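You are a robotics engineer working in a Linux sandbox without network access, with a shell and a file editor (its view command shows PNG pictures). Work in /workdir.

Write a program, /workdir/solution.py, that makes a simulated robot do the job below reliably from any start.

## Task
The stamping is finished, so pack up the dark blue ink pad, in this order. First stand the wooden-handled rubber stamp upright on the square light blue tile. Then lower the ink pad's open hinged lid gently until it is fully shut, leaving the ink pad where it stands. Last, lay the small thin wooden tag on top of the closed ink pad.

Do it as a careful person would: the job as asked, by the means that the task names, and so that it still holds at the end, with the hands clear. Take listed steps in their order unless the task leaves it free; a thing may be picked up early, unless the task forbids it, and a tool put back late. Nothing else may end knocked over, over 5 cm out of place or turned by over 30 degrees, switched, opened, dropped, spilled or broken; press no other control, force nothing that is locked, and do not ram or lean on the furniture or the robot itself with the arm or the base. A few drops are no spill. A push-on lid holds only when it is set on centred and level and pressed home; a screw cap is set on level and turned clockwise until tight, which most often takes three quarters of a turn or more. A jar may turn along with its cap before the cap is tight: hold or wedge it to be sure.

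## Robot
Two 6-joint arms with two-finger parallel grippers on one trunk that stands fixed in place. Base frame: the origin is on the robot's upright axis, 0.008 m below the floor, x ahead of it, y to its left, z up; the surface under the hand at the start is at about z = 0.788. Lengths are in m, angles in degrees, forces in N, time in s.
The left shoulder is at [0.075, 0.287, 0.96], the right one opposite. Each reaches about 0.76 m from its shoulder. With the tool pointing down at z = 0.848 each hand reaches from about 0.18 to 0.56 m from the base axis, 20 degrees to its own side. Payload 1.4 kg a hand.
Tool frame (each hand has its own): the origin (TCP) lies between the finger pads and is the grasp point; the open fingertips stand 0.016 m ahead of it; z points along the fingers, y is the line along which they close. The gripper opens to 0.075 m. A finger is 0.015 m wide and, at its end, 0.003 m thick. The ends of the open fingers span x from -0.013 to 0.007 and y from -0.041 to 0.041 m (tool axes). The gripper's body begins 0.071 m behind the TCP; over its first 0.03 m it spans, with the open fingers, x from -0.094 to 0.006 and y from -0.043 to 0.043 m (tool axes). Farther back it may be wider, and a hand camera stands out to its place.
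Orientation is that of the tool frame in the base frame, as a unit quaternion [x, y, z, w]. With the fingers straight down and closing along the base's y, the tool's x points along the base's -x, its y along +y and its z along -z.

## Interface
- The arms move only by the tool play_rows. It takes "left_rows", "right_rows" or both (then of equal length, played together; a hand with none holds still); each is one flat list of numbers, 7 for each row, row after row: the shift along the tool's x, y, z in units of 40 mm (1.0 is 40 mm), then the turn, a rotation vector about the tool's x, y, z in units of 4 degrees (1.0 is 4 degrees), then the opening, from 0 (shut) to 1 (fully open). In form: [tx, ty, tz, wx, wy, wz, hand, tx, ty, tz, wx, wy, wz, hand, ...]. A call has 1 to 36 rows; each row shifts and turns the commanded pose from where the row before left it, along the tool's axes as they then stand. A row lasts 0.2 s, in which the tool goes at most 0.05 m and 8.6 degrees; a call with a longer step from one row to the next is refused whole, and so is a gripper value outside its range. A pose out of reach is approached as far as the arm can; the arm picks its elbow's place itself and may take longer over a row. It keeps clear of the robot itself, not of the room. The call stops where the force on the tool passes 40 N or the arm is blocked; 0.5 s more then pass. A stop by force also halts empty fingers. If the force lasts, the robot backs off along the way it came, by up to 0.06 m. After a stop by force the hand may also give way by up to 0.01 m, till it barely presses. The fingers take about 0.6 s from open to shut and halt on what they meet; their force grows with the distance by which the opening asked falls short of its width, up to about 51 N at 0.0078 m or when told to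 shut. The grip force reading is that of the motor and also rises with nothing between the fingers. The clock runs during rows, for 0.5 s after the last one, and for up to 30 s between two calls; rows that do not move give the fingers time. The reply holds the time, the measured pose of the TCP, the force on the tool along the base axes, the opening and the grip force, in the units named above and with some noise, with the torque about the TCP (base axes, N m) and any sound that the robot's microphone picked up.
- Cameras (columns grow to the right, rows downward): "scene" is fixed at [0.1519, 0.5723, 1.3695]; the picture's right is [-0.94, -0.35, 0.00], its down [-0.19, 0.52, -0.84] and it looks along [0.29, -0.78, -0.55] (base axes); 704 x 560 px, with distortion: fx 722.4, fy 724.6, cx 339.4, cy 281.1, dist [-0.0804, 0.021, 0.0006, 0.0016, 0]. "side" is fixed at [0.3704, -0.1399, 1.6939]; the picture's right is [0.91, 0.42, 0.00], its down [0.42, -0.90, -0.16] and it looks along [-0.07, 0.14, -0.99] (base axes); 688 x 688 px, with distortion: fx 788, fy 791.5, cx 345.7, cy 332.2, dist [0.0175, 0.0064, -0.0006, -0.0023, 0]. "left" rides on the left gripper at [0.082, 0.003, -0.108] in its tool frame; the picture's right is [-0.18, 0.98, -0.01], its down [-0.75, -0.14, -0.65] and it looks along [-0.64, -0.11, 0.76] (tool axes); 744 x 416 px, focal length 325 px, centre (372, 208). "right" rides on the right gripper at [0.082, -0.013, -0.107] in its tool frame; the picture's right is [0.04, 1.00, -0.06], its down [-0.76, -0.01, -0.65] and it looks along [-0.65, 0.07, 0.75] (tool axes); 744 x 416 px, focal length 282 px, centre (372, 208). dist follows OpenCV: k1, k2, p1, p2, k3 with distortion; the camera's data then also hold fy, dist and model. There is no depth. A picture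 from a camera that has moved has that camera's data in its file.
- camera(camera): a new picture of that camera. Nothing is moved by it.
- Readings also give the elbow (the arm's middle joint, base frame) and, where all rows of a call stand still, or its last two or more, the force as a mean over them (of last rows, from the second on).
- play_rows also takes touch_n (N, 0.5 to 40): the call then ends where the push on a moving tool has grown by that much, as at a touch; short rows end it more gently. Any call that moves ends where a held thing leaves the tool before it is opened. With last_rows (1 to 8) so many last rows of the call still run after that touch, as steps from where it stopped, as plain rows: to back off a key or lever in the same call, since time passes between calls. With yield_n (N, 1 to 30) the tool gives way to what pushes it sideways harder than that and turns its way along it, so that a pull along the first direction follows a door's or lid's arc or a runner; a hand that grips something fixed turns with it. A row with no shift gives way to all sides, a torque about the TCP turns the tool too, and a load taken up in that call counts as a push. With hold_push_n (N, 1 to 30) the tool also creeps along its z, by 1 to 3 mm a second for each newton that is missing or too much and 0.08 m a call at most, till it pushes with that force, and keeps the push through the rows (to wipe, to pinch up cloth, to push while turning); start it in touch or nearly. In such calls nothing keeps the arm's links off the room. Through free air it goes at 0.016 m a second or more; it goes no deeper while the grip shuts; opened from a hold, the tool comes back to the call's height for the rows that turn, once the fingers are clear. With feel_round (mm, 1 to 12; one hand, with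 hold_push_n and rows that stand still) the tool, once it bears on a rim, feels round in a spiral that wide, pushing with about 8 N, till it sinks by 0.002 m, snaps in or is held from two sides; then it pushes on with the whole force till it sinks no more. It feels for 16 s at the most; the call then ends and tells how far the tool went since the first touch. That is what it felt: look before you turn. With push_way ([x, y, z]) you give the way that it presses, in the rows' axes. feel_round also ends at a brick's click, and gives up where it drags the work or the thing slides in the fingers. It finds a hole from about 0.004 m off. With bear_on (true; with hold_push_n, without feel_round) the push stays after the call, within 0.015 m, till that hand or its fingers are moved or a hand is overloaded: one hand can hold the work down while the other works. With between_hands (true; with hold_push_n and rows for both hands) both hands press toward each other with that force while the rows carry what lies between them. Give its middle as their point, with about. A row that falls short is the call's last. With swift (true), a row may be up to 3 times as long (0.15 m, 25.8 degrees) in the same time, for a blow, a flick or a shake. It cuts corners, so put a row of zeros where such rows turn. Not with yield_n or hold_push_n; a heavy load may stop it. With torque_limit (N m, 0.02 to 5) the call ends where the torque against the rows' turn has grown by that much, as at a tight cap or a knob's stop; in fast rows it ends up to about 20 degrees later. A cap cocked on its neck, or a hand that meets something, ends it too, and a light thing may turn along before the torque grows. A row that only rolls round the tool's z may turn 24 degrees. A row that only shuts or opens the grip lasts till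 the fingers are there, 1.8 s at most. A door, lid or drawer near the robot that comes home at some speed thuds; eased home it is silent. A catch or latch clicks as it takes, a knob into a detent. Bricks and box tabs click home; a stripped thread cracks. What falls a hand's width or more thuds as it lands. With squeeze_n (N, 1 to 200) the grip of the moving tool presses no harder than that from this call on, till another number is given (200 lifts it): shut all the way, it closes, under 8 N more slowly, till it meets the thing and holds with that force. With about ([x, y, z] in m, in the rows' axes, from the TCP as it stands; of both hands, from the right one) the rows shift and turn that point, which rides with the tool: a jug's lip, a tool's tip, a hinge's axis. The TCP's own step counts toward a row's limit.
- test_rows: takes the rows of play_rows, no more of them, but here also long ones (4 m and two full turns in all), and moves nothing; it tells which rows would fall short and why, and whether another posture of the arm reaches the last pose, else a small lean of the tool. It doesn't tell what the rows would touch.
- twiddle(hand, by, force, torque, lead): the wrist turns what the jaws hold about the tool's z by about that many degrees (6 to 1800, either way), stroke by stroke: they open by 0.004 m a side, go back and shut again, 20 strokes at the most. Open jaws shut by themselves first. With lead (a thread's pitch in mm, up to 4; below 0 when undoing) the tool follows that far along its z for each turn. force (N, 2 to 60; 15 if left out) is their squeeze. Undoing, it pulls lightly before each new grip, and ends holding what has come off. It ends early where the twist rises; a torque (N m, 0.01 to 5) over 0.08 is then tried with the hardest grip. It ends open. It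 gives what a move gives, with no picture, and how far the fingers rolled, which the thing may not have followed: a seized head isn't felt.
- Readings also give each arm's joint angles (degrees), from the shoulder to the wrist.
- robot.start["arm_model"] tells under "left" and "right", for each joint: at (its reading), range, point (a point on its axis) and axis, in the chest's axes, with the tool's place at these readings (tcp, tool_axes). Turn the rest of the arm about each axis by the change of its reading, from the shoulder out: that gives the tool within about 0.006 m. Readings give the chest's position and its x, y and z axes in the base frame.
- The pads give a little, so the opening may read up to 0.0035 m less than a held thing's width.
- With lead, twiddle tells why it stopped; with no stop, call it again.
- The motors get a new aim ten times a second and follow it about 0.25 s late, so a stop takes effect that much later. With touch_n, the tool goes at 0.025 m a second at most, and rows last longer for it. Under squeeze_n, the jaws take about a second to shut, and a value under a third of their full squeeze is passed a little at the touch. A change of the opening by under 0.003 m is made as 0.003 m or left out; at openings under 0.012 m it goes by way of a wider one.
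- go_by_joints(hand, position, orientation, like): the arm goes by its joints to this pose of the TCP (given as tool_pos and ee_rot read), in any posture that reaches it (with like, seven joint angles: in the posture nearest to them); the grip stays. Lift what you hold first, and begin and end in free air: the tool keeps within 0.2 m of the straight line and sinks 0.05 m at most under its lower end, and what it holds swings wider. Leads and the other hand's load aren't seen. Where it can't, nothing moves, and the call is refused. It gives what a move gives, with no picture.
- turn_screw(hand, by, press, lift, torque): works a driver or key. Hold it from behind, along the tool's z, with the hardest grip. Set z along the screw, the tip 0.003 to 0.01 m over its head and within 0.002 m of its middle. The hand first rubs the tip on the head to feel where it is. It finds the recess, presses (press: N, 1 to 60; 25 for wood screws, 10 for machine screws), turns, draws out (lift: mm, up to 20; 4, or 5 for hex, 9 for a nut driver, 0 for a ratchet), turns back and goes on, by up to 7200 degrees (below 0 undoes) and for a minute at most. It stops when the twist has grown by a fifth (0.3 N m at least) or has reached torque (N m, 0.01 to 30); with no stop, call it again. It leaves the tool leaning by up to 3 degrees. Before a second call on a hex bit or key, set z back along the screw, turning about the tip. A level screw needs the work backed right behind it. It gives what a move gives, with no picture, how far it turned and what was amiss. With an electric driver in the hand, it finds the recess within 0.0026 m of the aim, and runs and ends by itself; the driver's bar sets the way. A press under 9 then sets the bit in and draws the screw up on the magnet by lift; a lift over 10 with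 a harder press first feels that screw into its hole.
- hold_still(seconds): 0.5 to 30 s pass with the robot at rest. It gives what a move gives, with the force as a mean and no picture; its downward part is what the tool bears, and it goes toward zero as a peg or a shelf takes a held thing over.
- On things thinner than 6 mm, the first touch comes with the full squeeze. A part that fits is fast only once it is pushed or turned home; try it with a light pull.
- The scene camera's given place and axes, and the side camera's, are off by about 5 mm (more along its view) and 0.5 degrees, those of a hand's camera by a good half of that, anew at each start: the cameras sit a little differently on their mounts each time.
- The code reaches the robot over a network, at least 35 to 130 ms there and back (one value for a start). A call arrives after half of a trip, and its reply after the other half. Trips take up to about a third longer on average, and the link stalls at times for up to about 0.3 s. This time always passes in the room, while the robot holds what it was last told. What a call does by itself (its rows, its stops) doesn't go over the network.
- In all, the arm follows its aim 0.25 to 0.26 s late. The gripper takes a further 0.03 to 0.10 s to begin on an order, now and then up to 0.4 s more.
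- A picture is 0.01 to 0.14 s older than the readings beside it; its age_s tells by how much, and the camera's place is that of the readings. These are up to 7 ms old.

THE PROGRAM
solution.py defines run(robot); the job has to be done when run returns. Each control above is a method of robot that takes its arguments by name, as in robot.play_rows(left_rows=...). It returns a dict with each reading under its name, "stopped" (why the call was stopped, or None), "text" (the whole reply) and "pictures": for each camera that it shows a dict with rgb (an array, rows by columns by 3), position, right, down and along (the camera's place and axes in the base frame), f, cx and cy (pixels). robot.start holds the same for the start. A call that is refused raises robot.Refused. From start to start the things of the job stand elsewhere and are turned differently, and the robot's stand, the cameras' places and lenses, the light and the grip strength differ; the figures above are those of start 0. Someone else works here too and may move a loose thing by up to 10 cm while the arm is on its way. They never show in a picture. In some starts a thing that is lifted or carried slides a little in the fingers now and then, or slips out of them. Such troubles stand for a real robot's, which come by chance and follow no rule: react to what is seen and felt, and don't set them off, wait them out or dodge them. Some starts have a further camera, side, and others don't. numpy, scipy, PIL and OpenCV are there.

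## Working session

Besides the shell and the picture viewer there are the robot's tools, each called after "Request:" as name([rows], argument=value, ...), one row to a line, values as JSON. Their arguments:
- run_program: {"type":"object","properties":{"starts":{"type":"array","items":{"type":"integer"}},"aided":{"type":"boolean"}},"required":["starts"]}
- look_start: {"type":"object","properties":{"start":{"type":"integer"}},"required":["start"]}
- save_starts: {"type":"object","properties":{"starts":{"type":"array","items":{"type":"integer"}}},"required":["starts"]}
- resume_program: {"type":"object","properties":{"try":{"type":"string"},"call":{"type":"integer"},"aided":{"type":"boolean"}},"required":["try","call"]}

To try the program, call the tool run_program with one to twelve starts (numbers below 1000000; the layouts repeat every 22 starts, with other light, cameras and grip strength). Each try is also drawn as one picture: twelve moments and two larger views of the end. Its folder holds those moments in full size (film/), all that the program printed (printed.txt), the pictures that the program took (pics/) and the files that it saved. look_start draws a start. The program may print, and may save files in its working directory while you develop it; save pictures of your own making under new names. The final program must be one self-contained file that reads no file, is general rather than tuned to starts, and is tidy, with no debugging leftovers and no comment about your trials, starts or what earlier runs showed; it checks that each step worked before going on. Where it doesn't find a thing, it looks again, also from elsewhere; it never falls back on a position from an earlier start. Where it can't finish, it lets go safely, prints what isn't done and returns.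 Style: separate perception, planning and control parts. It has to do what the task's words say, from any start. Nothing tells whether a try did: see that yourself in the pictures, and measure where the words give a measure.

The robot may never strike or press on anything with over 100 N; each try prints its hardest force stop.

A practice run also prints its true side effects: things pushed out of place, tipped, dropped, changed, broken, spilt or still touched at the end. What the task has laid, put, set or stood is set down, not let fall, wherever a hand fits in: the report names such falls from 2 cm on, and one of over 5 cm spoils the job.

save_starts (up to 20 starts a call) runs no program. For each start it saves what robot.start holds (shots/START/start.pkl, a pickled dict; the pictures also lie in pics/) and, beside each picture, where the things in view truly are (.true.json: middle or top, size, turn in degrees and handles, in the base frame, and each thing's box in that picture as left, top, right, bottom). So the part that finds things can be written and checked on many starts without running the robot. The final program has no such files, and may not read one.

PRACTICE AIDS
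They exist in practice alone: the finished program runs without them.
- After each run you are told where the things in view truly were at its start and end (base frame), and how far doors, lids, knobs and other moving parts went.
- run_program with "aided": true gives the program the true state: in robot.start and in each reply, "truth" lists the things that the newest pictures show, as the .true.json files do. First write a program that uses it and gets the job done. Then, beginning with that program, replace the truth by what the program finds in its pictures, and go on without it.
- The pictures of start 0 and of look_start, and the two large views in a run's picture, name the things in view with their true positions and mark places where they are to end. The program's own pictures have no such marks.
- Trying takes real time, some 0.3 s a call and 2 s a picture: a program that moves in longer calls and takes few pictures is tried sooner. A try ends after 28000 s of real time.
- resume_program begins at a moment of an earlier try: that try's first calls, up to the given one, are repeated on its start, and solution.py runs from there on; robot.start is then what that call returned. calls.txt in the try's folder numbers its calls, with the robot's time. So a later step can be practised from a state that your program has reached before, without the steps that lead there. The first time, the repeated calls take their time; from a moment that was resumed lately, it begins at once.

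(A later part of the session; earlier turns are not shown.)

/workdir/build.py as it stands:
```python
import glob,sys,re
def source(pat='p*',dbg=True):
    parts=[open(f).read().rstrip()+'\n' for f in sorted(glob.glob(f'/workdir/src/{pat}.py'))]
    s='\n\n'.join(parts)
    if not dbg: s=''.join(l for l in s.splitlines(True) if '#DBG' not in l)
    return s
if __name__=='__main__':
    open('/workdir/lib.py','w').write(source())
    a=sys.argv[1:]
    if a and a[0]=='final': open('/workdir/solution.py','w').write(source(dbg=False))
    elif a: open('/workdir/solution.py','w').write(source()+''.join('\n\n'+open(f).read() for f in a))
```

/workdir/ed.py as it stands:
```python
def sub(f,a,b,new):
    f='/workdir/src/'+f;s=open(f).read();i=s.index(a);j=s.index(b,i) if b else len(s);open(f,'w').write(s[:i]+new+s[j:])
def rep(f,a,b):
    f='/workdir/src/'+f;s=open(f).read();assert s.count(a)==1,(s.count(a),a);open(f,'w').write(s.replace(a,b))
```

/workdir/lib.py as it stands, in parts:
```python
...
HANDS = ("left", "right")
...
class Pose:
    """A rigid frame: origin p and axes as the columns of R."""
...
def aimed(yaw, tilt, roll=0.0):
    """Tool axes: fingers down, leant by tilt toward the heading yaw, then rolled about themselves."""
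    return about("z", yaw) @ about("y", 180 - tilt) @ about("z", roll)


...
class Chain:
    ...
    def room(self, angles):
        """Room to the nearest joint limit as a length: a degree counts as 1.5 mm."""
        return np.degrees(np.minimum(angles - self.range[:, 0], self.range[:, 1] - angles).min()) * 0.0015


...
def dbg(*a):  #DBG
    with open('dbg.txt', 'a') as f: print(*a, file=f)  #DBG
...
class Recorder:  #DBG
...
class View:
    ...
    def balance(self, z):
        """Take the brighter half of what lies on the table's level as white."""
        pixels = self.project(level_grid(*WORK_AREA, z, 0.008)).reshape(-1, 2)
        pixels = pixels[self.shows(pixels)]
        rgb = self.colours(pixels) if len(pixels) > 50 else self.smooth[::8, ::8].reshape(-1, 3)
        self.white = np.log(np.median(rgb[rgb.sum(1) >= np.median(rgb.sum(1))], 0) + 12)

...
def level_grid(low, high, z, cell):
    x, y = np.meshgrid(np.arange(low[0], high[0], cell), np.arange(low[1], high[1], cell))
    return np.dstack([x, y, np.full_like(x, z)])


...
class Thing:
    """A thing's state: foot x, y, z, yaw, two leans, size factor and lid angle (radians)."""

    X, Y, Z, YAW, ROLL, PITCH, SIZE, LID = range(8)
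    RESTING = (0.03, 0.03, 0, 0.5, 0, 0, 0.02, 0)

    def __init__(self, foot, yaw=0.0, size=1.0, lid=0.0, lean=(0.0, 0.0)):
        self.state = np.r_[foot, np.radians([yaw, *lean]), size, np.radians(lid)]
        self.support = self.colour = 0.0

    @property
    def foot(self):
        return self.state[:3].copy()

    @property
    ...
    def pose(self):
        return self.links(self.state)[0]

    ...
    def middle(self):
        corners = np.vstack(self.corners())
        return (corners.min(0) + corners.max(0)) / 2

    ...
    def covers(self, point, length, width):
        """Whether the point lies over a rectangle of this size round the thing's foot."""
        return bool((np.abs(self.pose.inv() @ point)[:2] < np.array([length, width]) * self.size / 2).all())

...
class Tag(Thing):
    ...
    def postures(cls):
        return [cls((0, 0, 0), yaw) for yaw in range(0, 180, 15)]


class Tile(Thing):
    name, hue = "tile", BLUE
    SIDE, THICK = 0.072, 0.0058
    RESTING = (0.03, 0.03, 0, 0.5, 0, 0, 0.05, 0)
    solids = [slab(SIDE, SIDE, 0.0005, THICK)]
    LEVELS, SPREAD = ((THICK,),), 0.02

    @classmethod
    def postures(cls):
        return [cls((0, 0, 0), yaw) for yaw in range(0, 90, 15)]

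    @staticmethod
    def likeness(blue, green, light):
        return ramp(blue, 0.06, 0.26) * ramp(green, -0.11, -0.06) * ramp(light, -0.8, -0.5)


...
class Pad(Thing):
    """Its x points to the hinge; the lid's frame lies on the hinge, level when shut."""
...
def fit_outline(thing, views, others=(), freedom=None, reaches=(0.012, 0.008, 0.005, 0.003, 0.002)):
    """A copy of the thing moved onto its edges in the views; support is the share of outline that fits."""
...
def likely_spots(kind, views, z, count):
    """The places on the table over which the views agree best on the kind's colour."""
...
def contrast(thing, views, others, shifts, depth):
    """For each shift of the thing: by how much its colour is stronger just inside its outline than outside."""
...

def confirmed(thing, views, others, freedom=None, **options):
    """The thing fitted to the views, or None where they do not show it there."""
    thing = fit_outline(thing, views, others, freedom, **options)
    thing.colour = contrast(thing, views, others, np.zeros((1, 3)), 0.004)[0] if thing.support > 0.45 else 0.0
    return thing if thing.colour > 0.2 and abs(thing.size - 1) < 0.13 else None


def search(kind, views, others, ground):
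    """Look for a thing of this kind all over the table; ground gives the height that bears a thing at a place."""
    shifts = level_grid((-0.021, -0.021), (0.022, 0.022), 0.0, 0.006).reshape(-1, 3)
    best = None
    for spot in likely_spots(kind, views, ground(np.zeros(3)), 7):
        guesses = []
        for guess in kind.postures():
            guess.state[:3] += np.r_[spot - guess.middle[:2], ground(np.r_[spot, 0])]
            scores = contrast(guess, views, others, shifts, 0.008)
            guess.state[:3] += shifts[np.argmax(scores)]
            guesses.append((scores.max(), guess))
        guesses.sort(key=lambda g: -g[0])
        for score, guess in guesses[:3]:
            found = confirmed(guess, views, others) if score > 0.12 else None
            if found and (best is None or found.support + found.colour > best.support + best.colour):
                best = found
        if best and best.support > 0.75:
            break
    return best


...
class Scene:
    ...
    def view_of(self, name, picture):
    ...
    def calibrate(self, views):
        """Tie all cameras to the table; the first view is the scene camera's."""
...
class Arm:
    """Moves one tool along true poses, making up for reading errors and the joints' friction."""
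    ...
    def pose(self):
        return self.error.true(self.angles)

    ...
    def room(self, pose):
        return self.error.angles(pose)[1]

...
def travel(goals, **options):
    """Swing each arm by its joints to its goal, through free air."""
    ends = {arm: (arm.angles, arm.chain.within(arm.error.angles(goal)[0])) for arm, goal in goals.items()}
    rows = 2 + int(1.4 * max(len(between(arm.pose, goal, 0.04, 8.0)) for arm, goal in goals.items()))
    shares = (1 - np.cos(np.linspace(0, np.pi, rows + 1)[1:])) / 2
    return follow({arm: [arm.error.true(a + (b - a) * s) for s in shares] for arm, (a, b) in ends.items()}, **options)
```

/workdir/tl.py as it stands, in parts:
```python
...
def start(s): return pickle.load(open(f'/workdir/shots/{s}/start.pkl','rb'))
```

View /workdir/v/a.png

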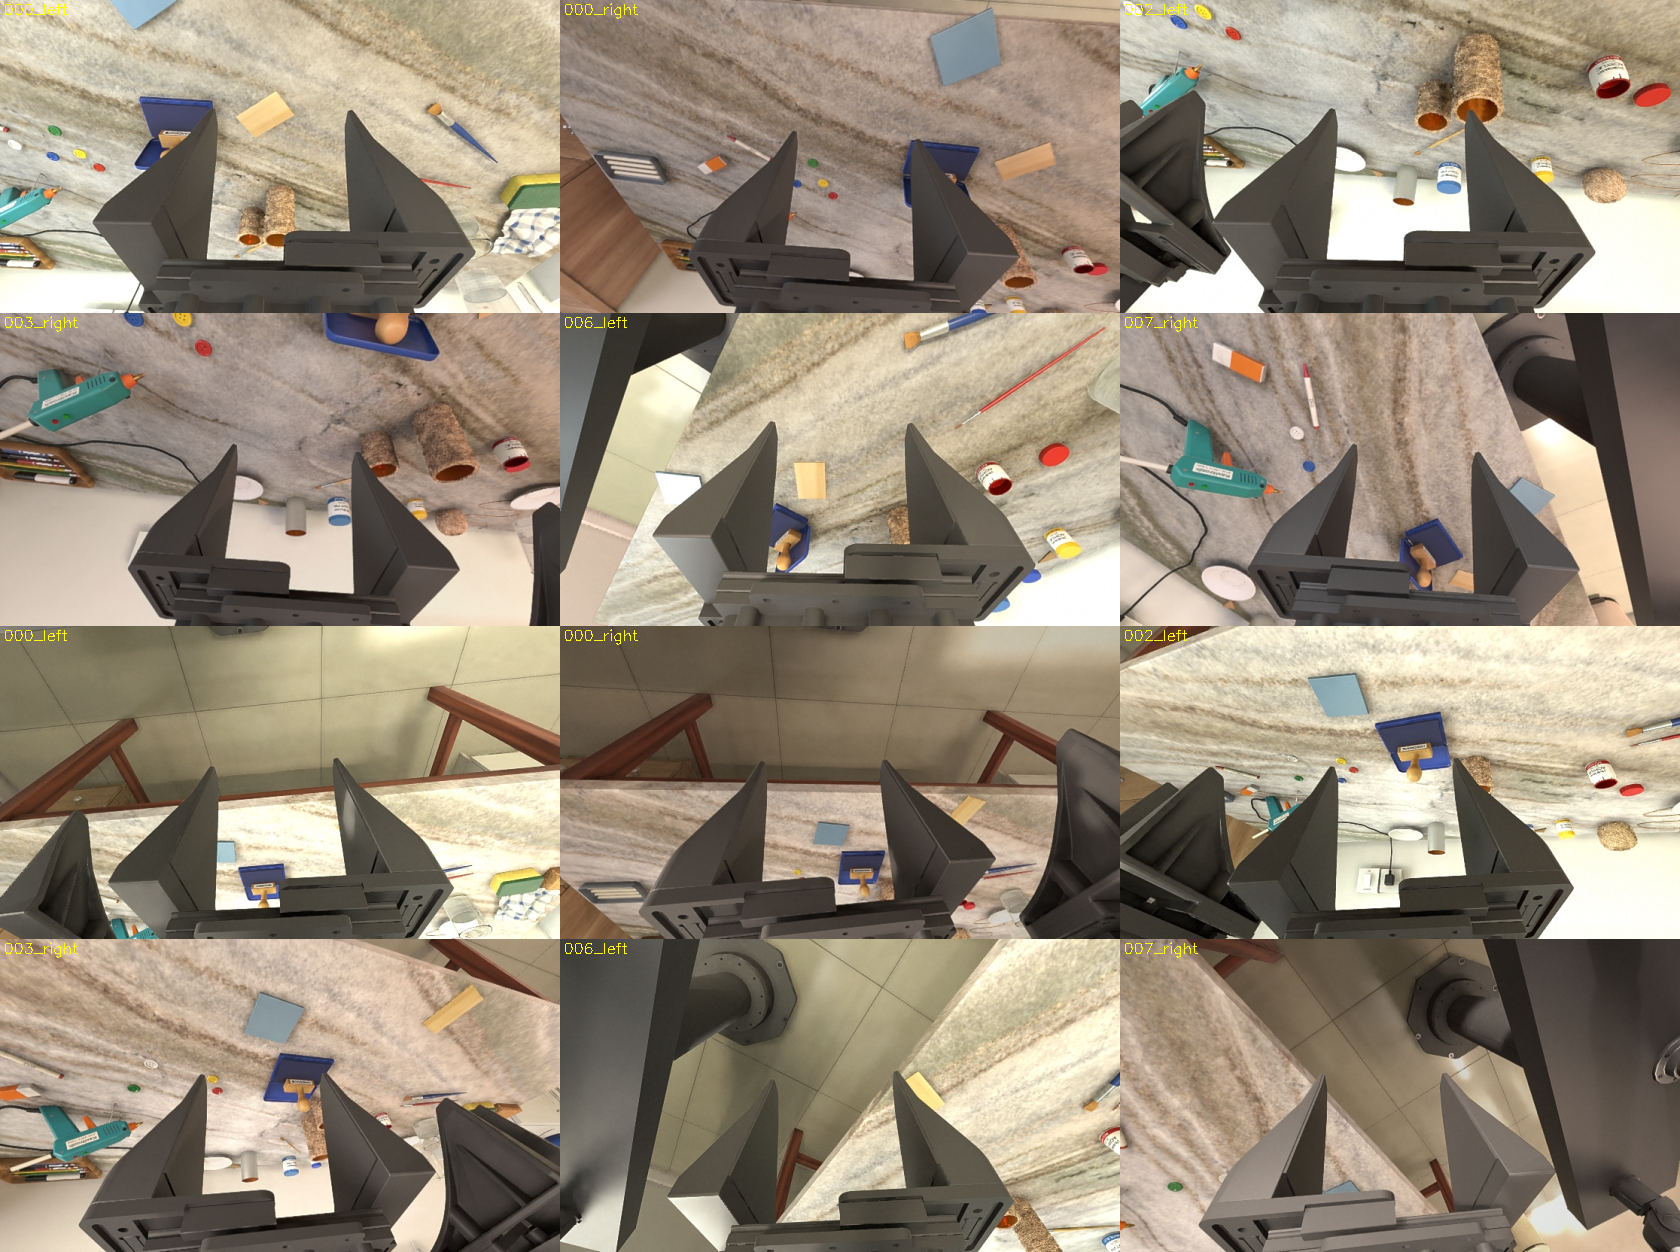

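```bash
cd /workdir && cat > e6.py <<'E'
LOOKOUTS = ((0.26, 0.10, 0.24, 0), (0.35, 0.15, 0.22, 12), (0.46, 0.11, 0.22, 0), (0.33, 0.32, 0.22, 25))
def lookout(arm, z, station):
    x, y, height, inward = station
    poses = [Pose((x, arm.sign * y, z + height), aimed(-arm.sign * inward, tilt)) for tilt in range(0, 45, 3)]
    return max(poses, key=lambda p: min(arm.room(p), 0.006))
def run(robot):
    robot=Recorder(robot)
    arms={s:Arm(robot,s) for s in HANDS}
    for st in LOOKOUTS[1:]:
        travel({a:lookout(a,.785,st) for a in arms.values()})
        dbg([a.pose.R[:,2]*100 for a in arms.values()])
        for s in HANDS: robot.camera(camera=s)
E
python3 build.py e6.py
```

```text
(no output)
```

Request:
run_program(starts=[1,4,5,6,7,8,10,13,16,18,19,21], aided=true)

```text
start 1: the program ran to its end; ended at 8 s after 9 calls; force stops 0; side effects: none; picture: runs/013_start1/film.png
truly, at the start (base frame, m): rubber stamp middle [0.54, -0.109, 0.829], turned -97.0 degrees; drip tile middle [0.356, -0.157, 0.784], turned 34.0 degrees; ink pad lid middle [0.556, -0.111, 0.825], turned to 90.7 degrees (shut 0.0, open 180.0); wooden tag middle [0.41, 0.026, 0.782], turned -63.0 degrees; ink pad middle [0.514, -0.106, 0.788], turned -97.0 degrees; button middle [0.513, -0.353, 0.783], turned 94.0 degrees; button middle [0.595, -0.25, 0.783], turned -109.0 degrees; button middle [0.565, -0.347, 0.783], turned -56.0 degrees; crayon middle [0.511, -0.455, 0.785], turned -145.0 degrees; button middle [0.582, -0.39, 0.783], turned -30.0 degrees; button middle [0.567, -0.412, 0.783], turned 107.0 degrees; tall jute-wrapped can middle [0.661, 0.012, 0.836], turned -75.0 degrees
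truly, at the end (base frame, m): rubber stamp middle [0.54, -0.109, 0.829], turned -97.0 degrees; drip tile middle [0.356, -0.157, 0.784], turned 34.0 degrees; ink pad lid middle [0.556, -0.111, 0.825], turned to 90.7 degrees (shut 0.0, open 180.0); wooden tag middle [0.41, 0.026, 0.782], turned -63.0 degrees; ink pad middle [0.514, -0.106, 0.788], turned -97.0 degrees; button middle [0.513, -0.353, 0.783], turned 94.0 degrees; crayon middle [0.511, -0.455, 0.785], turned -145.0 degrees; button middle [0.565, -0.347, 0.783], turned -56.0 degrees; button middle [0.567, -0.412, 0.783], turned 107.0 degrees; button middle [0.582, -0.39, 0.783], turned -30.0 degrees; button middle [0.595, -0.25, 0.783], turned -109.0 degrees; wide blue brush middle [0.61, 0.321, 0.787], turned -85.0 degrees; hot glue gun middle [0.634, -0.513, 0.833], turned 83.0 degrees; thin red brush middle [0.661, 0.315, 0.784], turned -93.0 degrees; glue gun trigger middle [0.634, -0.507, 0.816], turned to -0.0 degrees (shut 0.0, open 24.0); eraser middle [0.572, -0.596, 0.791], turned -72.0 degrees
truly, parts that move: ink pad lid turns from 0 (shut) to 180 (open) degrees: 90.7 at the start, 90.7 to 90.7 on the way, 90.7 at the end; glue gun trigger turns from 0 (shut) to 24 (open) degrees: -0 at the start, -0 to -0 on the way, -0 at the end

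start 4: the program ran to its end; ended at 7 s after 9 calls; force stops 0; side effects: none; picture: runs/013_start4/film.png
truly, at the start (base frame, m): rubber stamp middle [0.489, -0.027, 0.83], turned -84.0 degrees; drip tile middle [0.388, -0.201, 0.785], turned -116.0 degrees; ink pad lid middle [0.535, -0.022, 0.784], turned to 180.0 degrees (shut 0.0, open 180.0); wooden tag middle [0.454, 0.151, 0.783], turned -5.0 degrees; ink pad middle [0.462, -0.029, 0.789], turned -84.0 degrees; button middle [0.505, -0.216, 0.783], turned -41.0 degrees; button middle [0.531, -0.207, 0.783], turned 17.0 degrees; short jute-wrapped can middle [0.597, 0.107, 0.815], turned -139.0 degrees; button middle [0.525, -0.294, 0.783], turned 125.0 degrees; button middle [0.562, -0.235, 0.783], turned 68.0 degrees; wide blue brush middle [0.486, 0.373, 0.788], turned -68.0 degrees
truly, at the end (base frame, m): rubber stamp middle [0.489, -0.027, 0.83], turned -84.0 degrees; drip tile middle [0.388, -0.201, 0.785], turned -116.0 degrees; ink pad lid middle [0.535, -0.022, 0.784], turned to 180.0 degrees (shut 0.0, open 180.0); wooden tag middle [0.454, 0.151, 0.783], turned -5.0 degrees; ink pad middle [0.462, -0.029, 0.789], turned -84.0 degrees; wide blue brush middle [0.486, 0.373, 0.788], turned -68.0 degrees; crayon middle [0.513, -0.389, 0.786], turned -63.0 degrees; button middle [0.525, -0.294, 0.783], turned 125.0 degrees; button middle [0.505, -0.216, 0.783], turned -41.0 degrees; thin red brush middle [0.516, 0.412, 0.785], turned -74.0 degrees; loaded hot glue stick middle [0.583, -0.461, 0.886], slid to 0.0 (shut 0.0, open 0.046); button middle [0.531, -0.207, 0.783], turned 17.0 degrees; button middle [0.562, -0.235, 0.783], turned 68.0 degrees; hot glue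 gun middle [0.618, -0.43, 0.834], turned 41.0 degrees; red paint pot middle [0.622, 0.286, 0.804], turned -100.0 degrees; glue gun trigger middle [0.623, -0.427, 0.817], turned to -0.0 degrees (shut 0.0, open 24.0)
truly, parts that move: ink pad lid turns from 0 (shut) to 180 (open) degrees: 180 at the start, 180 to 180 on the way, 180 at the end; glue gun trigger turns from 0 (shut) to 24 (open) degrees: -0 at the start, -0 to -0 on the way, -0 at the end; loaded hot glue stick slides from 0 (shut) to 46 (open) mm: 0 at the start, 0 to 0 on the way, 0 at the end

start 5: the program ran to its end; ended at 8 s after 9 calls; force stops 0; side effects: none; picture: runs/013_start5/film.png
truly, at the start (base frame, m): rubber stamp middle [0.567, -0.071, 0.837], turned -87.0 degrees; drip tile middle [0.384, -0.165, 0.791], turned 36.0 degrees; ink pad lid middle [0.583, -0.07, 0.833], turned to 90.7 degrees (shut 0.0, open 180.0); wooden tag middle [0.36, 0.026, 0.79], turned 126.0 degrees; ink pad middle [0.541, -0.072, 0.795], turned -87.0 degrees; wide blue brush middle [0.526, 0.379, 0.795], turned -64.0 degrees; thin red brush middle [0.62, 0.382, 0.792], turned -88.0 degrees; button middle [0.571, -0.357, 0.79], turned 1.0 degrees; button middle [0.645, -0.215, 0.79], turned -45.0 degrees; button middle [0.574, -0.399, 0.79], turned 66.0 degrees; button middle [0.669, -0.221, 0.79], turned -123.0 degrees
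truly, at the end (base frame, m): rubber stamp middle [0.567, -0.071, 0.837], turned -87.0 degrees; drip tile middle [0.384, -0.165, 0.791], turned 36.0 degrees; ink pad lid middle [0.583, -0.07, 0.833], turned to 90.7 degrees (shut 0.0, open 180.0); wooden tag middle [0.36, 0.026, 0.79], turned 126.0 degrees; ink pad middle [0.541, -0.072, 0.795], turned -87.0 degrees; wide blue brush middle [0.526, 0.379, 0.795], turned -64.0 degrees; button middle [0.571, -0.357, 0.79], turned 1.0 degrees; button middle [0.574, -0.399, 0.79], turned 66.0 degrees; crayon middle [0.583, -0.471, 0.792], turned -126.0 degrees; thin red brush middle [0.62, 0.382, 0.792], turned -88.0 degrees; button middle [0.645, -0.215, 0.79], turned -45.0 degrees; button middle [0.666, -0.308, 0.79], turned 14.0 degrees; button middle [0.669, -0.221, 0.79], turned -123.0 degrees; red paint pot middle [0.704, 0.238, 0.811], turned -43.0 degrees; eraser middle [0.648, -0.526, 0.794], turned -27.0 degrees; sponge middle [0.613, 0.582, 0.805]
truly, parts that move: ink pad lid turns from 0 (shut) to 180 (open) degrees: 90.7 at the start, 90.7 to 90.7 on the way, 90.7 at the end

start 6: the program ran to its end; ended at 7 s after 9 calls; force stops 0; side effects: none; picture: runs/013_start6/film.png
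truly, at the start (base frame, m): rubber stamp middle [0.672, -0.067, 0.831], turned -92.0 degrees; drip tile middle [0.574, -0.191, 0.785], turned -108.0 degrees; ink pad lid middle [0.687, -0.068, 0.827], turned to 90.7 degrees (shut 0.0, open 180.0); wooden tag middle [0.504, 0.102, 0.784], turned -53.0 degrees; ink pad middle [0.645, -0.067, 0.789], turned -92.0 degrees
truly, at the end (base frame, m): rubber stamp middle [0.672, -0.067, 0.831], turned -92.0 degrees; drip tile middle [0.574, -0.191, 0.785], turned -108.0 degrees; ink pad lid middle [0.687, -0.068, 0.827], turned to 90.7 degrees (shut 0.0, open 180.0); wooden tag middle [0.504, 0.102, 0.784], turned -53.0 degrees; ink pad middle [0.645, -0.067, 0.789], turned -92.0 degrees; wide blue brush middle [0.695, 0.359, 0.788], turned -86.0 degrees; button middle [0.694, -0.281, 0.784], turned 57.0 degrees; crayon middle [0.68, -0.434, 0.786], turned -139.0 degrees; button middle [0.697, -0.23, 0.784], turned 11.0 degrees
truly, parts that move: ink pad lid turns from 0 (shut) to 180 (open) degrees: 90.7 at the start, 90.7 to 90.7 on the way, 90.7 at the end

start 7: the program ran to its end; ended at 8 s after 9 calls; force stops 0; side effects: none; picture: runs/013_start7/film.png
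truly, at the start (base frame, m): rubber stamp middle [0.719, 0.041, 0.835], turned -90.0 degrees; drip tile middle [0.594, -0.044, 0.79], turned 172.0 degrees; ink pad lid middle [0.766, 0.041, 0.79], turned to 180.0 degrees (shut 0.0, open 180.0); wooden tag middle [0.522, 0.252, 0.789], turned -17.0 degrees; ink pad middle [0.693, 0.041, 0.794], turned -90.0 degrees
truly, at the end (base frame, m): rubber stamp middle [0.719, 0.041, 0.835], turned -90.0 degrees; drip tile middle [0.594, -0.044, 0.79], turned 172.0 degrees; ink pad lid middle [0.766, 0.041, 0.79], turned to 180.0 degrees (shut 0.0, open 180.0); wooden tag middle [0.522, 0.252, 0.789], turned -17.0 degrees; ink pad middle [0.693, 0.041, 0.794], turned -90.0 degrees
truly, parts that move: ink pad lid turns from 0 (shut) to 180 (open) degrees: 180 at the start, 180 to 180 on the way, 180 at the end

start 8: the program ran to its end; ended at 8 s after 9 calls; force stops 0; side effects: none; picture: runs/013_start8/film.png
truly, at the start (base frame, m): rubber stamp middle [0.722, 0.09, 0.83], turned -83.0 degrees; drip tile middle [0.545, -0.032, 0.785], turned -170.0 degrees; ink pad lid middle [0.738, 0.092, 0.827], turned to 90.7 degrees (shut 0.0, open 180.0); wooden tag middle [0.527, 0.12, 0.784], turned 113.0 degrees; ink pad middle [0.696, 0.087, 0.789], turned -83.0 degrees
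truly, at the end (base frame, m): rubber stamp middle [0.722, 0.09, 0.83], turned -83.0 degrees; drip tile middle [0.545, -0.032, 0.785], turned -170.0 degrees; ink pad lid middle [0.738, 0.092, 0.827], turned to 90.7 degrees (shut 0.0, open 180.0); wooden tag middle [0.527, 0.12, 0.784], turned 113.0 degrees; ink pad middle [0.696, 0.087, 0.789], turned -83.0 degrees
truly, parts that move: ink pad lid turns from 0 (shut) to 180 (open) degrees: 90.7 at the start, 90.7 to 90.7 on the way, 90.7 at the end

start 10: the program ran to its end; ended at 7 s after 9 calls; force stops 0; side effects: none; picture: runs/013_start10/film.png
truly, at the start (base frame, m): rubber stamp middle [0.504, -0.05, 0.828], turned -89.0 degrees; drip tile middle [0.294, -0.039, 0.783], turned -168.0 degrees; ink pad lid middle [0.551, -0.05, 0.783], turned to 180.0 degrees (shut 0.0, open 180.0); wooden tag middle [0.458, 0.153, 0.782], turned -4.0 degrees; ink pad middle [0.478, -0.051, 0.787], turned -89.0 degrees; tall jute-wrapped can middle [0.589, 0.101, 0.835], turned -138.0 degrees; button middle [0.537, -0.233, 0.782], turned -52.0 degrees; button middle [0.54, -0.284, 0.782], turned -51.0 degrees; button middle [0.583, -0.258, 0.782], turned 23.0 degrees; wide blue brush middle [0.495, 0.415, 0.786], turned -74.0 degrees; button middle [0.578, -0.299, 0.782], turned 79.0 degrees; short jute-wrapped can middle [0.645, 0.002, 0.815], turned -62.0 degrees; thin red brush middle [0.572, 0.392, 0.783], turned -77.0 degrees; button middle [0.607, -0.331, 0.782], turned -47.0 degrees
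truly, at the end (base frame, m): rubber stamp middle [0.504, -0.05, 0.828], turned -89.0 degrees; drip tile middle [0.294, -0.039, 0.783], turned -168.0 degrees; ink pad lid middle [0.551, -0.05, 0.783], turned to 180.0 degrees (shut 0.0, open 180.0); wooden tag middle [0.458, 0.153, 0.782], turned -4.0 degrees; ink pad middle [0.478, -0.051, 0.787], turned -89.0 degrees; wide blue brush middle [0.495, 0.415, 0.786], turned -74.0 degrees; button middle [0.54, -0.284, 0.782], turned -51.0 degrees; button middle [0.537, -0.233, 0.782], turned -52.0 degrees; button middle [0.578, -0.299, 0.782], turned 79.0 degrees; thin red brush middle [0.572, 0.392, 0.783], turned -77.0 degrees; button middle [0.583, -0.258, 0.782], turned 23.0 degrees; button middle [0.607, -0.331, 0.782], turned -47.0 degrees; crayon middle [0.583, -0.473, 0.784], turned -87.0 degrees; eraser middle [0.53, -0.551, 0.786], turned -87.0 degrees; hot glue gun middle [0.652, -0.438, 0.832], turned 91.0 degrees; loaded hot glue stick middle [0.653, -0.484, 0.884], slid to 0.0 (shut 0.0, open 0.046)
truly, parts that move: ink pad lid turns from 0 (shut) to 180 (open) degrees: 180 at the start, 180 to 180 on the way, 180 at the end; loaded hot glue stick slides from 0 (shut) to 46 (open) mm: 0 at the start, 0 to 0 on the way, 0 at the end

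start 13: the program ran to its end; ended at 7 s after 9 calls; force stops 0; side effects: none; picture: runs/013_start13/film.png
truly, at the start (base frame, m): rubber stamp middle [0.474, -0.079, 0.83], turned -95.0 degrees; drip tile middle [0.345, -0.048, 0.784], turned -139.0 degrees; ink pad lid middle [0.521, -0.084, 0.784], turned to 180.0 degrees (shut 0.0, open 180.0); wooden tag middle [0.331, 0.079, 0.783], turned 128.0 degrees; ink pad middle [0.448, -0.077, 0.788], turned -95.0 degrees; button middle [0.435, -0.271, 0.783], turned -9.0 degrees; button middle [0.439, -0.327, 0.783], turned 136.0 degrees; button middle [0.5, -0.258, 0.783], turned 41.0 degrees; button middle [0.453, -0.377, 0.783], turned -1.0 degrees; button middle [0.548, -0.324, 0.783], turned -104.0 degrees; tall jute-wrapped can middle [0.632, 0.093, 0.838], turned -63.0 degrees; crayon middle [0.451, -0.474, 0.785], turned -60.0 degrees; wide blue brush middle [0.535, 0.357, 0.787], turned -88.0 degrees; short jute-wrapped can middle [0.667, 0.004, 0.815], turned -56.0 degrees
truly, at the end (base frame, m): 
truly, parts that move: ink pad lid turns from 0 (shut) to 180 (open) degrees: 180 at the start, 180 to 180 on the way, 180 at the end; glue gun trigger turns from 0 (shut) to 24 (open) degrees: -0 at the start, -0 to -0 on the way, -0 at the end; loaded hot glue stick slides from 0 (shut) to 46 (open) mm: 0 at the start, 0 to 0 on the way, 0 at the end

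start 16: the program ran to its end; ended at 7 s after 9 calls; force stops 0; side effects: none; picture: runs/013_start16/film.png
truly, at the start (base frame, m): rubber stamp middle [0.481, -0.063, 0.823], turned -91.0 degrees; drip tile middle [0.391, -0.174, 0.778], turned -150.0 degrees; ink pad lid middle [0.497, -0.063, 0.819], turned to 90.7 degrees (shut 0.0, open 180.0); wooden tag middle [0.373, 0.043, 0.776], turned 136.0 degrees; ink pad middle [0.455, -0.062, 0.781], turned -91.0 degrees; button middle [0.489, -0.207, 0.776], turned -37.0 degrees; button middle [0.493, -0.251, 0.776], turned 12.0 degrees; button middle [0.487, -0.286, 0.776], turned -16.0 degrees; button middle [0.504, -0.303, 0.776], turned 141.0 degrees; tall jute-wrapped can middle [0.584, 0.093, 0.829], turned -94.0 degrees; button middle [0.55, -0.332, 0.776], turned -2.0 degrees; crayon middle [0.485, -0.423, 0.779], turned -110.0 degrees; short jute-wrapped can middle [0.641, 0.016, 0.807], turned -95.0 degrees; wide blue brush middle [0.506, 0.355, 0.781], turned -78.0 degrees; loaded hot glue stick middle [0.592, -0.448, 0.878], slid to 0.0 (shut 0.0, open 0.046)
truly, at the end (base frame, m): rubber stamp middle [0.481, -0.063, 0.823], turned -91.0 degrees; drip tile middle [0.391, -0.174, 0.778], turned -150.0 degrees; ink pad lid middle [0.497, -0.063, 0.819], turned to 90.7 degrees (shut 0.0, open 180.0); wooden tag middle [0.373, 0.043, 0.776], turned 136.0 degrees; ink pad middle [0.455, -0.062, 0.781], turned -91.0 degrees; button middle [0.487, -0.286, 0.776], turned -16.0 degrees; button middle [0.504, -0.303, 0.776], turned 141.0 degrees; wide blue brush middle [0.506, 0.355, 0.781], turned -78.0 degrees; button middle [0.493, -0.251, 0.776], turned 12.0 degrees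; crayon middle [0.485, -0.423, 0.779], turned -110.0 degrees; button middle [0.489, -0.207, 0.776], turned -37.0 degrees; loaded hot glue stick middle [0.592, -0.448, 0.878], slid to 0.0 (shut 0.0, open 0.046); button middle [0.55, -0.332, 0.776], turned -2.0 degrees; thin red brush middle [0.555, 0.369, 0.778], turned -79.0 degrees; eraser middle [0.476, -0.561, 0.781], turned 126.0 degrees; hot glue gun middle [0.631, -0.421, 0.827], turned 35.0 degrees
truly, parts that move: ink pad lid turns from 0 (shut) to 180 (open) degrees: 90.7 at the start, 90.7 to 90.7 on the way, 90.7 at the end; loaded hot glue stick slides from 0 (shut) to 46 (open) mm: 0 at the start, 0 to 0 on the way, 0 at the end

start 18: the program ran to its end; ended at 7 s after 9 calls; force stops 0; side effects: none; picture: runs/013_start18/film.png
truly, at the start (base frame, m): rubber stamp middle [0.57, -0.002, 0.836], turned -87.0 degrees; drip tile middle [0.437, -0.093, 0.791], turned 178.0 degrees; ink pad lid middle [0.615, 0.0, 0.791], turned to 180.0 degrees (shut 0.0, open 180.0); wooden tag middle [0.539, 0.199, 0.79], turned -42.0 degrees; ink pad middle [0.543, -0.004, 0.795], turned -87.0 degrees; button middle [0.605, -0.148, 0.79], turned -59.0 degrees; button middle [0.596, -0.188, 0.79], turned 9.0 degrees; button middle [0.576, -0.272, 0.79], turned 69.0 degrees
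truly, at the end (base frame, m): rubber stamp middle [0.57, -0.002, 0.836], turned -87.0 degrees; drip tile middle [0.437, -0.093, 0.791], turned 178.0 degrees; ink pad lid middle [0.615, 0.0, 0.791], turned to 180.0 degrees (shut 0.0, open 180.0); wooden tag middle [0.539, 0.199, 0.79], turned -42.0 degrees; ink pad middle [0.543, -0.004, 0.795], turned -87.0 degrees; wide blue brush middle [0.567, 0.414, 0.794], turned -81.0 degrees; button middle [0.576, -0.272, 0.79], turned 69.0 degrees; crayon middle [0.591, -0.344, 0.792], turned -91.0 degrees; button middle [0.596, -0.188, 0.79], turned 9.0 degrees; thin red brush middle [0.612, 0.436, 0.791], turned -73.0 degrees; button middle [0.605, -0.148, 0.79], turned -59.0 degrees; button middle [0.663, -0.341, 0.79], turned 95.0 degrees; hot glue gun middle [0.707, -0.364, 0.84], turned 111.0 degrees; loaded hot glue stick middle [0.724, -0.407, 0.892], slid to 0.0 (shut 0.0, open 0.046); eraser middle [0.67, -0.481, 0.794], turned -117.0 degrees
truly, parts that move: ink pad lid turns from 0 (shut) to 180 (open) degrees: 180 at the start, 180 to 180 on the way, 180 at the end; glue gun trigger turns from 0 (shut) to 24 (open) degrees: -0 at the start, -0 to -0 on the way, -0 at the end; loaded hot glue stick slides from 0 (shut) to 46 (open) mm: 0 at the start, 0 to 0 on the way, 0 at the end

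start 19: the program ran to its end; ended at 8 s after 9 calls; force stops 0; side effects: none; picture: runs/013_start19/film.png
truly, at the start (base frame, m): rubber stamp middle [0.732, -0.079, 0.833], turned -97.0 degrees; drip tile middle [0.541, 0.008, 0.788], turned -10.0 degrees; ink pad lid middle [0.751, -0.081, 0.829], turned to 95.4 degrees (shut 0.0, open 180.0); wooden tag middle [0.714, 0.06, 0.786], turned -33.0 degrees; ink pad middle [0.706, -0.076, 0.792], turned -97.0 degrees
truly, at the end (base frame, m): rubber stamp middle [0.732, -0.079, 0.833], turned -97.0 degrees; drip tile middle [0.541, 0.008, 0.788], turned -10.0 degrees; ink pad lid middle [0.751, -0.081, 0.829], turned to 95.4 degrees (shut 0.0, open 180.0); wooden tag middle [0.714, 0.06, 0.786], turned -33.0 degrees; ink pad middle [0.706, -0.076, 0.792], turned -97.0 degrees; button middle [0.709, -0.355, 0.786], turned 123.0 degrees
truly, parts that move: ink pad lid turns from 0 (shut) to 180 (open) degrees: 95.4 at the start, 95.4 to 95.4 on the way, 95.4 at the end

start 21: the program ran to its end; ended at 8 s after 9 calls; force stops 0; side effects: none; picture: runs/013_start21/film.png
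truly, at the start (base frame, m): rubber stamp middle [0.498, -0.098, 0.826], turned -95.0 degrees; drip tile middle [0.397, -0.217, 0.78], turned 15.0 degrees; ink pad lid middle [0.544, -0.102, 0.78], turned to 180.0 degrees (shut 0.0, open 180.0); wooden tag middle [0.509, 0.045, 0.779], turned 7.0 degrees; ink pad middle [0.471, -0.096, 0.784], turned -95.0 degrees; button middle [0.493, -0.359, 0.779], turned -63.0 degrees; tall jute-wrapped can middle [0.586, 0.028, 0.834], turned -75.0 degrees; crayon middle [0.446, -0.447, 0.781], turned -58.0 degrees; button middle [0.557, -0.347, 0.779], turned -34.0 degrees; button middle [0.591, -0.302, 0.779], turned -119.0 degrees; button middle [0.535, -0.4, 0.779], turned 53.0 degrees; short jute-wrapped can middle [0.654, -0.038, 0.813], turned -90.0 degrees; button middle [0.563, -0.41, 0.779], turned -14.0 degrees; hot glue gun middle [0.571, -0.463, 0.83], turned 141.0 degrees
truly, at the end (base frame, m): rubber stamp middle [0.498, -0.098, 0.826], turned -95.0 degrees; drip tile middle [0.397, -0.217, 0.78], turned 15.0 degrees; ink pad lid middle [0.544, -0.102, 0.78], turned to 180.0 degrees (shut 0.0, open 180.0); wooden tag middle [0.509, 0.045, 0.779], turned 7.0 degrees; ink pad middle [0.471, -0.096, 0.784], turned -95.0 degrees; crayon middle [0.446, -0.447, 0.781], turned -58.0 degrees; button middle [0.493, -0.359, 0.779], turned -63.0 degrees; wide blue brush middle [0.529, 0.375, 0.784], turned -125.0 degrees; button middle [0.535, -0.4, 0.779], turned 53.0 degrees; button middle [0.557, -0.347, 0.779], turned -34.0 degrees; hot glue gun middle [0.571, -0.463, 0.83], turned 141.0 degrees; glue gun trigger middle [0.567, -0.459, 0.813], turned to -0.0 degrees (shut 0.0, open 24.0); button middle [0.563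, -0.41, 0.779], turned -14.0 degrees; button middle [0.591, -0.302, 0.779], turned -119.0 degrees; loaded hot glue stick middle [0.608, -0.492, 0.881], slid to 0.0 (shut 0.0, open 0.046); thin red brush middle [0.608, 0.344, 0.781], turned -87.0 degrees
truly, parts that move: ink pad lid turns from 0 (shut) to 180 (open) degrees: 180 at the start, 180 to 180 on the way, 180 at the end; glue gun trigger turns from 0 (shut) to 24 (open) degrees: -0 at the start, -0 to -0 on the way, -0 at the end; loaded hot glue stick slides from 0 (shut) to 46 (open) mm: 0 at the start, 0 to 0 on the way, 0 at the end
```

```bash
cd /workdir && cat > rp.py <<'E'
import pickle,glob,numpy as np
from PIL import Image
def load(d):
    L=[];f=open(d+'/log.pkl','rb')
    while 1:
        try: L.append(pickle.load(f))
        except EOFError: break
    files={n:sorted(glob.glob(f'{d}/pics/*_{n}.png')) for n in('scene','side','left','right')}
    for n,r in L:
        for k,p in r['pictures'].items():
            p['file']=files[k].pop(0);p['rgb']=np.array(Image.open(p['file']).convert('RGB'))
    return L
class Fake:
    class Refused(Exception): pass
    def __init__(s,d): s.L=load(d);s.start=s.L[0][1];s.i=0
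    def __getattr__(s,n):
        def call(**k):
            s.i+=1;assert s.L[s.i][0]==n,(s.i,n,s.L[s.i][0]);return s.L[s.i][1]
        return call
E
cat > t8.py <<'E'
from lib import *
from rp import *
import time
F={}
for d in sorted(glob.glob('runs/013_*')):
    R=Fake(d);t0=time.time()
    arms={s:Arm(R,s) for s in HANDS};sc=Scene(R,arms)
    vs=[sc.view_of(n,R.start['pictures'][n]) for n in ('scene','left','right')]
    for n,r in R.L[1:]:
        for a in arms.values(): a.reply=r
        vs+=[sc.view_of(k,p) for k,p in r['pictures'].items()]
    sc.calibrate(vs)
    T={t['name']:t for t in R.start['truth']};zt=T['ink pad']['foot_top_z'][0]
    def mk(C,n,dy=0,**k):
        t=T[n];return C([*t['centre'][:2],t['foot_top_z'][0]-zt+sc.z],t['yaw']+dy,**k)
    f=[mk(Pad,'ink pad',90,lid=T['ink pad lid']['now']),mk(Stamp,'rubber stamp',90),mk(Tile,'drip tile'),mk(Tag,'wooden tag')]
    p0=f[0].foot
    for i in [0,1,0,2,3]: f[i]=fit_outline(f[i],sc.references,[o for o in f if o is not f[i]])
    for v in vs: v.balance(sc.z)
    print(d,[int(v.matches is not None) for v in vs[1:]],'dz %.1f'%((sc.z-zt)*1e3),(f[0].foot-p0)*1e3,['%.2f'%t.support for t in f],'%.1fs'%(time.time()-t0))
    for v in vs: del v.smooth
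    F[int(d.split('start')[1])]=(sc.references,f,sc.z)
pickle.dump(F,open('fits2.pkl','wb'))
E
python3 t8.py
```

```text
Traceback (most recent call last):
  File "/workdir/t8.py", line 11, in <module>
    vs+=[sc.view_of(k,p) for k,p in r['pictures'].items()]
         ~~~~~~~~~~^^^^^
  File "/workdir/lib.py", line 923, in view_of
    view.pivot, view.angles = arm.read.p, arm.angles
                              ^^^^^^^^
  File "/workdir/lib.py", line 998, in read
    return Pose(self.value("tool_pos"), Rotation.from_quat(self.value("ee_rot")).as_matrix())
                ~~~~~~~~~~^^^^^^^^^^^^
  File "/workdir/lib.py", line 990, in value
    return np.array(self.reply[f"{self.side}_{name}"], float)
                    ~~~~~~~~~~^^^^^^^^^^^^^^^^^^^^^^^
KeyError: 'left_tool_pos'
```

```bash
cd /workdir && sed -i "s/for a in arms.values(): a.reply=r/for a in arms.values(): a.reply=r if n!='camera' else a.reply/" t8.py && python3 t8.py; python3 -c "
from rp import *
L=load('runs/013_start7');print(L[2][1].keys(),L[2][1]['text'],L[1][1].keys())"
```

```text
runs/013_start1 [1, 1, 1, 1, 1, 1, 1, 1] dz -0.3 [-1.6  2.7  0. ] ['0.98', '0.99', '0.82', '0.98'] 4.7s
runs/013_start10 [1, 1, 1, 1, 1, 1, 1, 1] dz -3.3 [ 0.9 -1.8  0. ] ['0.97', '0.96', '0.68', '0.99'] 4.6s
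runs/013_start13 [1, 1, 1, 1, 1, 1, 1, 1] dz 3.2 [-2.6  0.2  0. ] ['0.94', '0.96', '0.90', '0.95'] 4.6s
runs/013_start16 [1, 1, 1, 1, 1, 1, 1, 1] dz -0.0 [-1.8  1.5  0. ] ['0.97', '0.97', '0.83', '1.00'] 4.6s
runs/013_start18 [1, 1, 1, 1, 1, 1, 1, 1] dz -4.8 [ 3.1 -0.6  0. ] ['0.94', '0.99', '0.87', '0.98'] 4.6s
runs/013_start19 [0, 1, 1, 1, 1, 1, 1, 1] dz 0.1 [-1.7 -0.4  0. ] ['0.98', '0.99', '0.90', '0.97'] 4.2s
runs/013_start21 [1, 1, 1, 1, 1, 1, 1, 1] dz 0.6 [-1.5  1.4  0. ] ['0.94', '0.97', '0.76', '1.00'] 4.6s
runs/013_start4 [1, 1, 1, 1, 1, 1, 1, 1] dz -4.1 [ 2.1 -2.8  0. ] ['0.93', '0.99', '0.88', '0.99'] 4.6s
runs/013_start5 [1, 1, 1, 1, 1, 1, 1, 1] dz -1.0 [-0.9  0.   0. ] ['0.93', '0.98', '0.72', '1.00'] 4.7s
runs/013_start6 [1, 1, 1, 1, 1, 1, 1, 1] dz 0.6 [1.2 8.8 0. ] ['0.98', '0.95', '0.84', '0.88'] 4.5s
runs/013_start7 [1, 1, 1, 1, 1, 1, 1, 1] dz 4.8 [-4.2  3.1  0. ] ['0.98', '0.99', '0.88', '0.99'] 4.6s
runs/013_start8 [1, 1, 1, 1, 1, 1, 1, 1] dz -3.3 [ 3.1 -0.8  0. ] ['0.99', '1.00', '0.93', '1.00'] 4.5s
dict_keys(['stopped', 'text', 'taken', 'truth', 'pictures']) taken dict_keys(['stopped', 'text', 't', 'left_tool_pos', 'left_ee_rot', 'left_force', 'left_ft_torque', 'left_finger_gap', 'left_finger_force', 'left_joint angles', 'left_elbow', 'right_tool_pos', 'right_ee_rot', 'right_force', 'right_ft_torque', 'right_finger_gap', 'right_finger_force', 'right_joint angles', 'right_elbow', "left joints allow a turn about the tool's z of", "right joints allow a turn about the tool's z of", 'chest position', 'chest axes', 'truth', 'pictures'])
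```

```bash
cd /workdir && python3 - <<'E'
from ed import *
sub('p2b_find.py','def confirmed','def search','''def confirmed(thing, views, others, freedom=None, **options):
    """The thing fitted to the views, or None where they do not show it there."""
    thing = fit_outline(thing, views, others, freedom, **options)
    if thing.support < thing.LEAST_SUPPORT or abs(thing.size - 1) > 0.13:
        return None
    thing.colour = contrast(thing, views, others, np.zeros((1, 3)), 0.004)[0]
    return thing if thing.colour > 0.2 else None


''')
rep('p2b_find.py',"if best and best.support > 0.75:","if best and best.support > min(0.9, kind.LEAST_SUPPORT + 0.25):")
rep('p2_shapes.py',"""    RESTING = (0.03, 0.03, 0, 0.5, 0, 0, 0.02, 0)
""","""    RESTING = (0.03, 0.03, 0, 0.5, 0, 0, 0.02, 0)
    LEAST_SUPPORT = 0.7
""")
rep('p2_shapes.py',"""    RESTING = (0.03, 0.03, 0, 0.5, 0, 0, 0.05, 0)
""","""    RESTING = (0.03, 0.03, 0, 0.5, 0, 0, 0.05, 0)
    LEAST_SUPPORT = 0.45
""")
E
python3 build.py; cat > t6.py <<'E'
from lib import *
import pickle,time,sys
F=pickle.load(open('fits2.pkl','rb'))
for s,(vs,f,z) in F.items():
    for v in vs:
        v.smooth=cv2.GaussianBlur(v.rgb.astype(np.float32),(0,0),.7)
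    vs=vs[:int(sys.argv[1])]
    t0=time.time();got=[];out=[]
    for t in f:
        def ground(p):
            return z+(Pad.FELT if type(t) is Stamp and got and got[0].covers(p,.09,.11) else 0)
        g=search(type(t),vs,got,ground)
        if g: got.append(g);e=np.linalg.norm(g.foot-t.foot)*1e3;out.append('%s %.0f%s s%.2f c%.2f'%(t.name,e,'!!!' if e>4 or abs(g.state[7]-t.state[7])>.1 else '',g.support,g.colour))
        else: out.append(t.name+' NONE!!!')
    print(s,' | '.join(out),'%.1fs'%(time.time()-t0),flush=True)
E
python3 t6.py 7
```

```text
1 ink pad 0 s0.85 c0.73 | stamp 0 s1.00 c0.70 | tile 0 s0.81 c0.72 | tag 0 s0.97 c0.91 4.2s
10 ink pad 0 s0.93 c0.79 | stamp 0 s0.95 c0.52 | tile 0 s0.71 c0.69 | tag 0 s0.99 c0.82 2.4s
13 ink pad 0 s0.83 c0.72 | stamp 0 s0.96 c0.63 | tile 0 s0.93 c0.66 | tag 0 s0.95 c0.68 3.2s
16 ink pad 0 s0.80 c0.68 | stamp 1 s0.97 c0.60 | tile 0 s0.84 c0.79 | tag 0 s1.00 c0.79 2.3s
18 ink pad 0 s0.87 c0.80 | stamp 0 s0.99 c0.65 | tile 0 s0.89 c0.73 | tag 0 s0.99 c0.84 4.1s
19 ink pad 0 s0.98 c0.87 | stamp NONE!!! | tile 0 s0.90 c0.78 | tag 0 s0.97 c0.62 4.0s
21 ink pad 0 s0.86 c0.79 | stamp 0 s0.98 c0.59 | tile 0 s0.73 c0.59 | tag 0 s1.00 c0.68 2.7s
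4 ink pad NONE!!! | stamp NONE!!! | tile 0 s0.88 c0.76 | tag 0 s0.99 c0.85 4.6s
5 ink pad 0 s0.82 c0.61 | stamp 0 s0.98 c0.68 | tile 0 s0.73 c0.58 | tag 0 s1.00 c0.83 4.5s
6 ink pad 0 s0.92 c0.71 | stamp NONE!!! | tile 0 s0.82 c0.60 | tag 0 s0.88 c0.40 4.5s
7 ink pad 0 s0.90 c0.76 | stamp 0 s0.99 c0.73 | tile 0 s0.88 c0.81 | tag 0 s0.99 c0.62 2.2s
8 ink pad 0 s0.99 c0.84 | stamp NONE!!! | tile 0 s0.92 c0.62 | tag 0 s1.00 c0.83 3.8s
```

```bash
cd /workdir && cat > t9.py <<'E'
from lib import *
import pickle,time,sys
F=pickle.load(open('fits2.pkl','rb'))
for s,i in((4,0),(19,1),(6,1),(8,1)):
    vs,f,z=F[s];vs=vs[:7];t=f[i];kind=type(t)
    for v in vs: v.smooth=cv2.GaussianBlur(v.rgb.astype(np.float32),(0,0),.7)
    sp=likely_spots(kind,vs,z,7);print(s,[((p-t.middle[:2])*1e3).round() for p in sp])
    shifts = level_grid((-0.021, -0.021), (0.022, 0.022), 0.0, 0.006).reshape(-1, 3);G=[]
    spot=min(sp,key=lambda p:np.linalg.norm(p-t.middle[:2]))
    for g in kind.postures():
        g.state[:3]+=np.r_[spot-g.middle[:2],t.foot[2]];sc=contrast(g,vs,f[:i],shifts,.008);g.state[:3]+=shifts[sc.argmax()];G.append((sc.max(),g))
    G.sort(key=lambda g:-g[0])
    for sc,g in G[:4]: h=fit_outline(g,vs,f[:i]);print('  %.2f'%sc,(g.foot-t.foot)*1e3,np.degrees(g.state[[3,5,7]]),(h.foot-t.foot)*1e3,np.degrees(h.state[[3,5,7]]),'%.2f'%h.support)
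E
python3 t9.py
```

```text
4 [array([-40.,  -7.]), array([40.,  1.]), array([-12., 397.])]
  0.44 [72.8  6.8  0. ] [0. 0. 2.] [70.6  6.8  0. ] [ 5.4  0.  -2.5] 0.54
  0.38 [72.9  6.8  0. ] [15.  0.  2.] [70.6  6.7  0. ] [ 5.5  0.  -2.5] 0.55
  0.25 [54.9 24.8  0. ] [-75.   0.   2.] [47.4 22.3  0. ] [-85.3   0.   -2.4] 0.45
  0.24 [18.3  6.8  0. ] [  0.   0. 180.] [0. 0. 0.] [  5.7   0.  180. ] 0.82
19 [array([-39., 136.]), array([-259.,  436.]), array([185.,  88.]), array([-327., -284.]), array([ 93., 140.]), array([-331., -324.]), array([-11., 128.])]
  0.27 [ -8.  112.7   0. ] [60.  0.  0.] [-11.  115.1   0. ] [57.7  0.   0. ] 0.25
  0.24 [-40.6 139.7  12.8] [320.  90.   0.] [-39.6 138.5  12.8] [321.4  90.    0. ] 0.27
  0.24 [ -2.  118.7   0. ] [80.  0.  0.] [  0.5 119.5   0. ] [85.3  0.   0. ] 0.33
  0.24 [ -8.  112.7   0. ] [40.  0.  0.] [-10.9 115.1   0. ] [57.7  0.   0. ] 0.26
6 [array([  52., -421.]), array([240., 159.]), array([228.,  -5.]), array([120.,  59.]), array([144., 411.]), array([276., 155.]), array([-196.,  171.])]
  0.28 [102.1  53.2  12.8] [320.  90.   0.] [91.8 38.2 12.8] [336.  90.   0.] 0.30
  0.27 [122.6  38.2   0. ] [100.   0.   0.] [123.8  34.    0. ] [84.3  0.   0. ] 0.31
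  0.27 [130.5  34.5  12.8] [100.  90.   0.] [128.9  33.5  12.8] [119.  90.   0.] 0.23
  0.26 [128.6  38.2   0. ] [60.  0.  0.] [125.7  33.2   0. ] [71.  0.  0.] 0.37
8 [array([ 107., -445.]), array([-193.,   15.]), array([-205.,   43.]), array([103., 243.]), array([155., 291.]), array([223., 355.]), array([183., 319.])]
  0.23 [-214.3   23.9    0. ] [20.  0.  0.] [-215.1   18.4    0. ] [26.4  0.   0. ] 0.19
  0.22 [-208.3   23.9    0. ] [0. 0. 0.] [-209.2   20.2    0. ] [2.5 0.  0. ] 0.16
  0.22 [-232.1   26.2   12.8] [20. 90.  0.] [-234.8   27.9   12.8] [21.1 90.   0. ] 0.21
  0.21 [-193.7   14.9   12.8] [140.  90.   0.] [-189.4   15.1   12.8] [139.6  90.    0. ] 0.12
```

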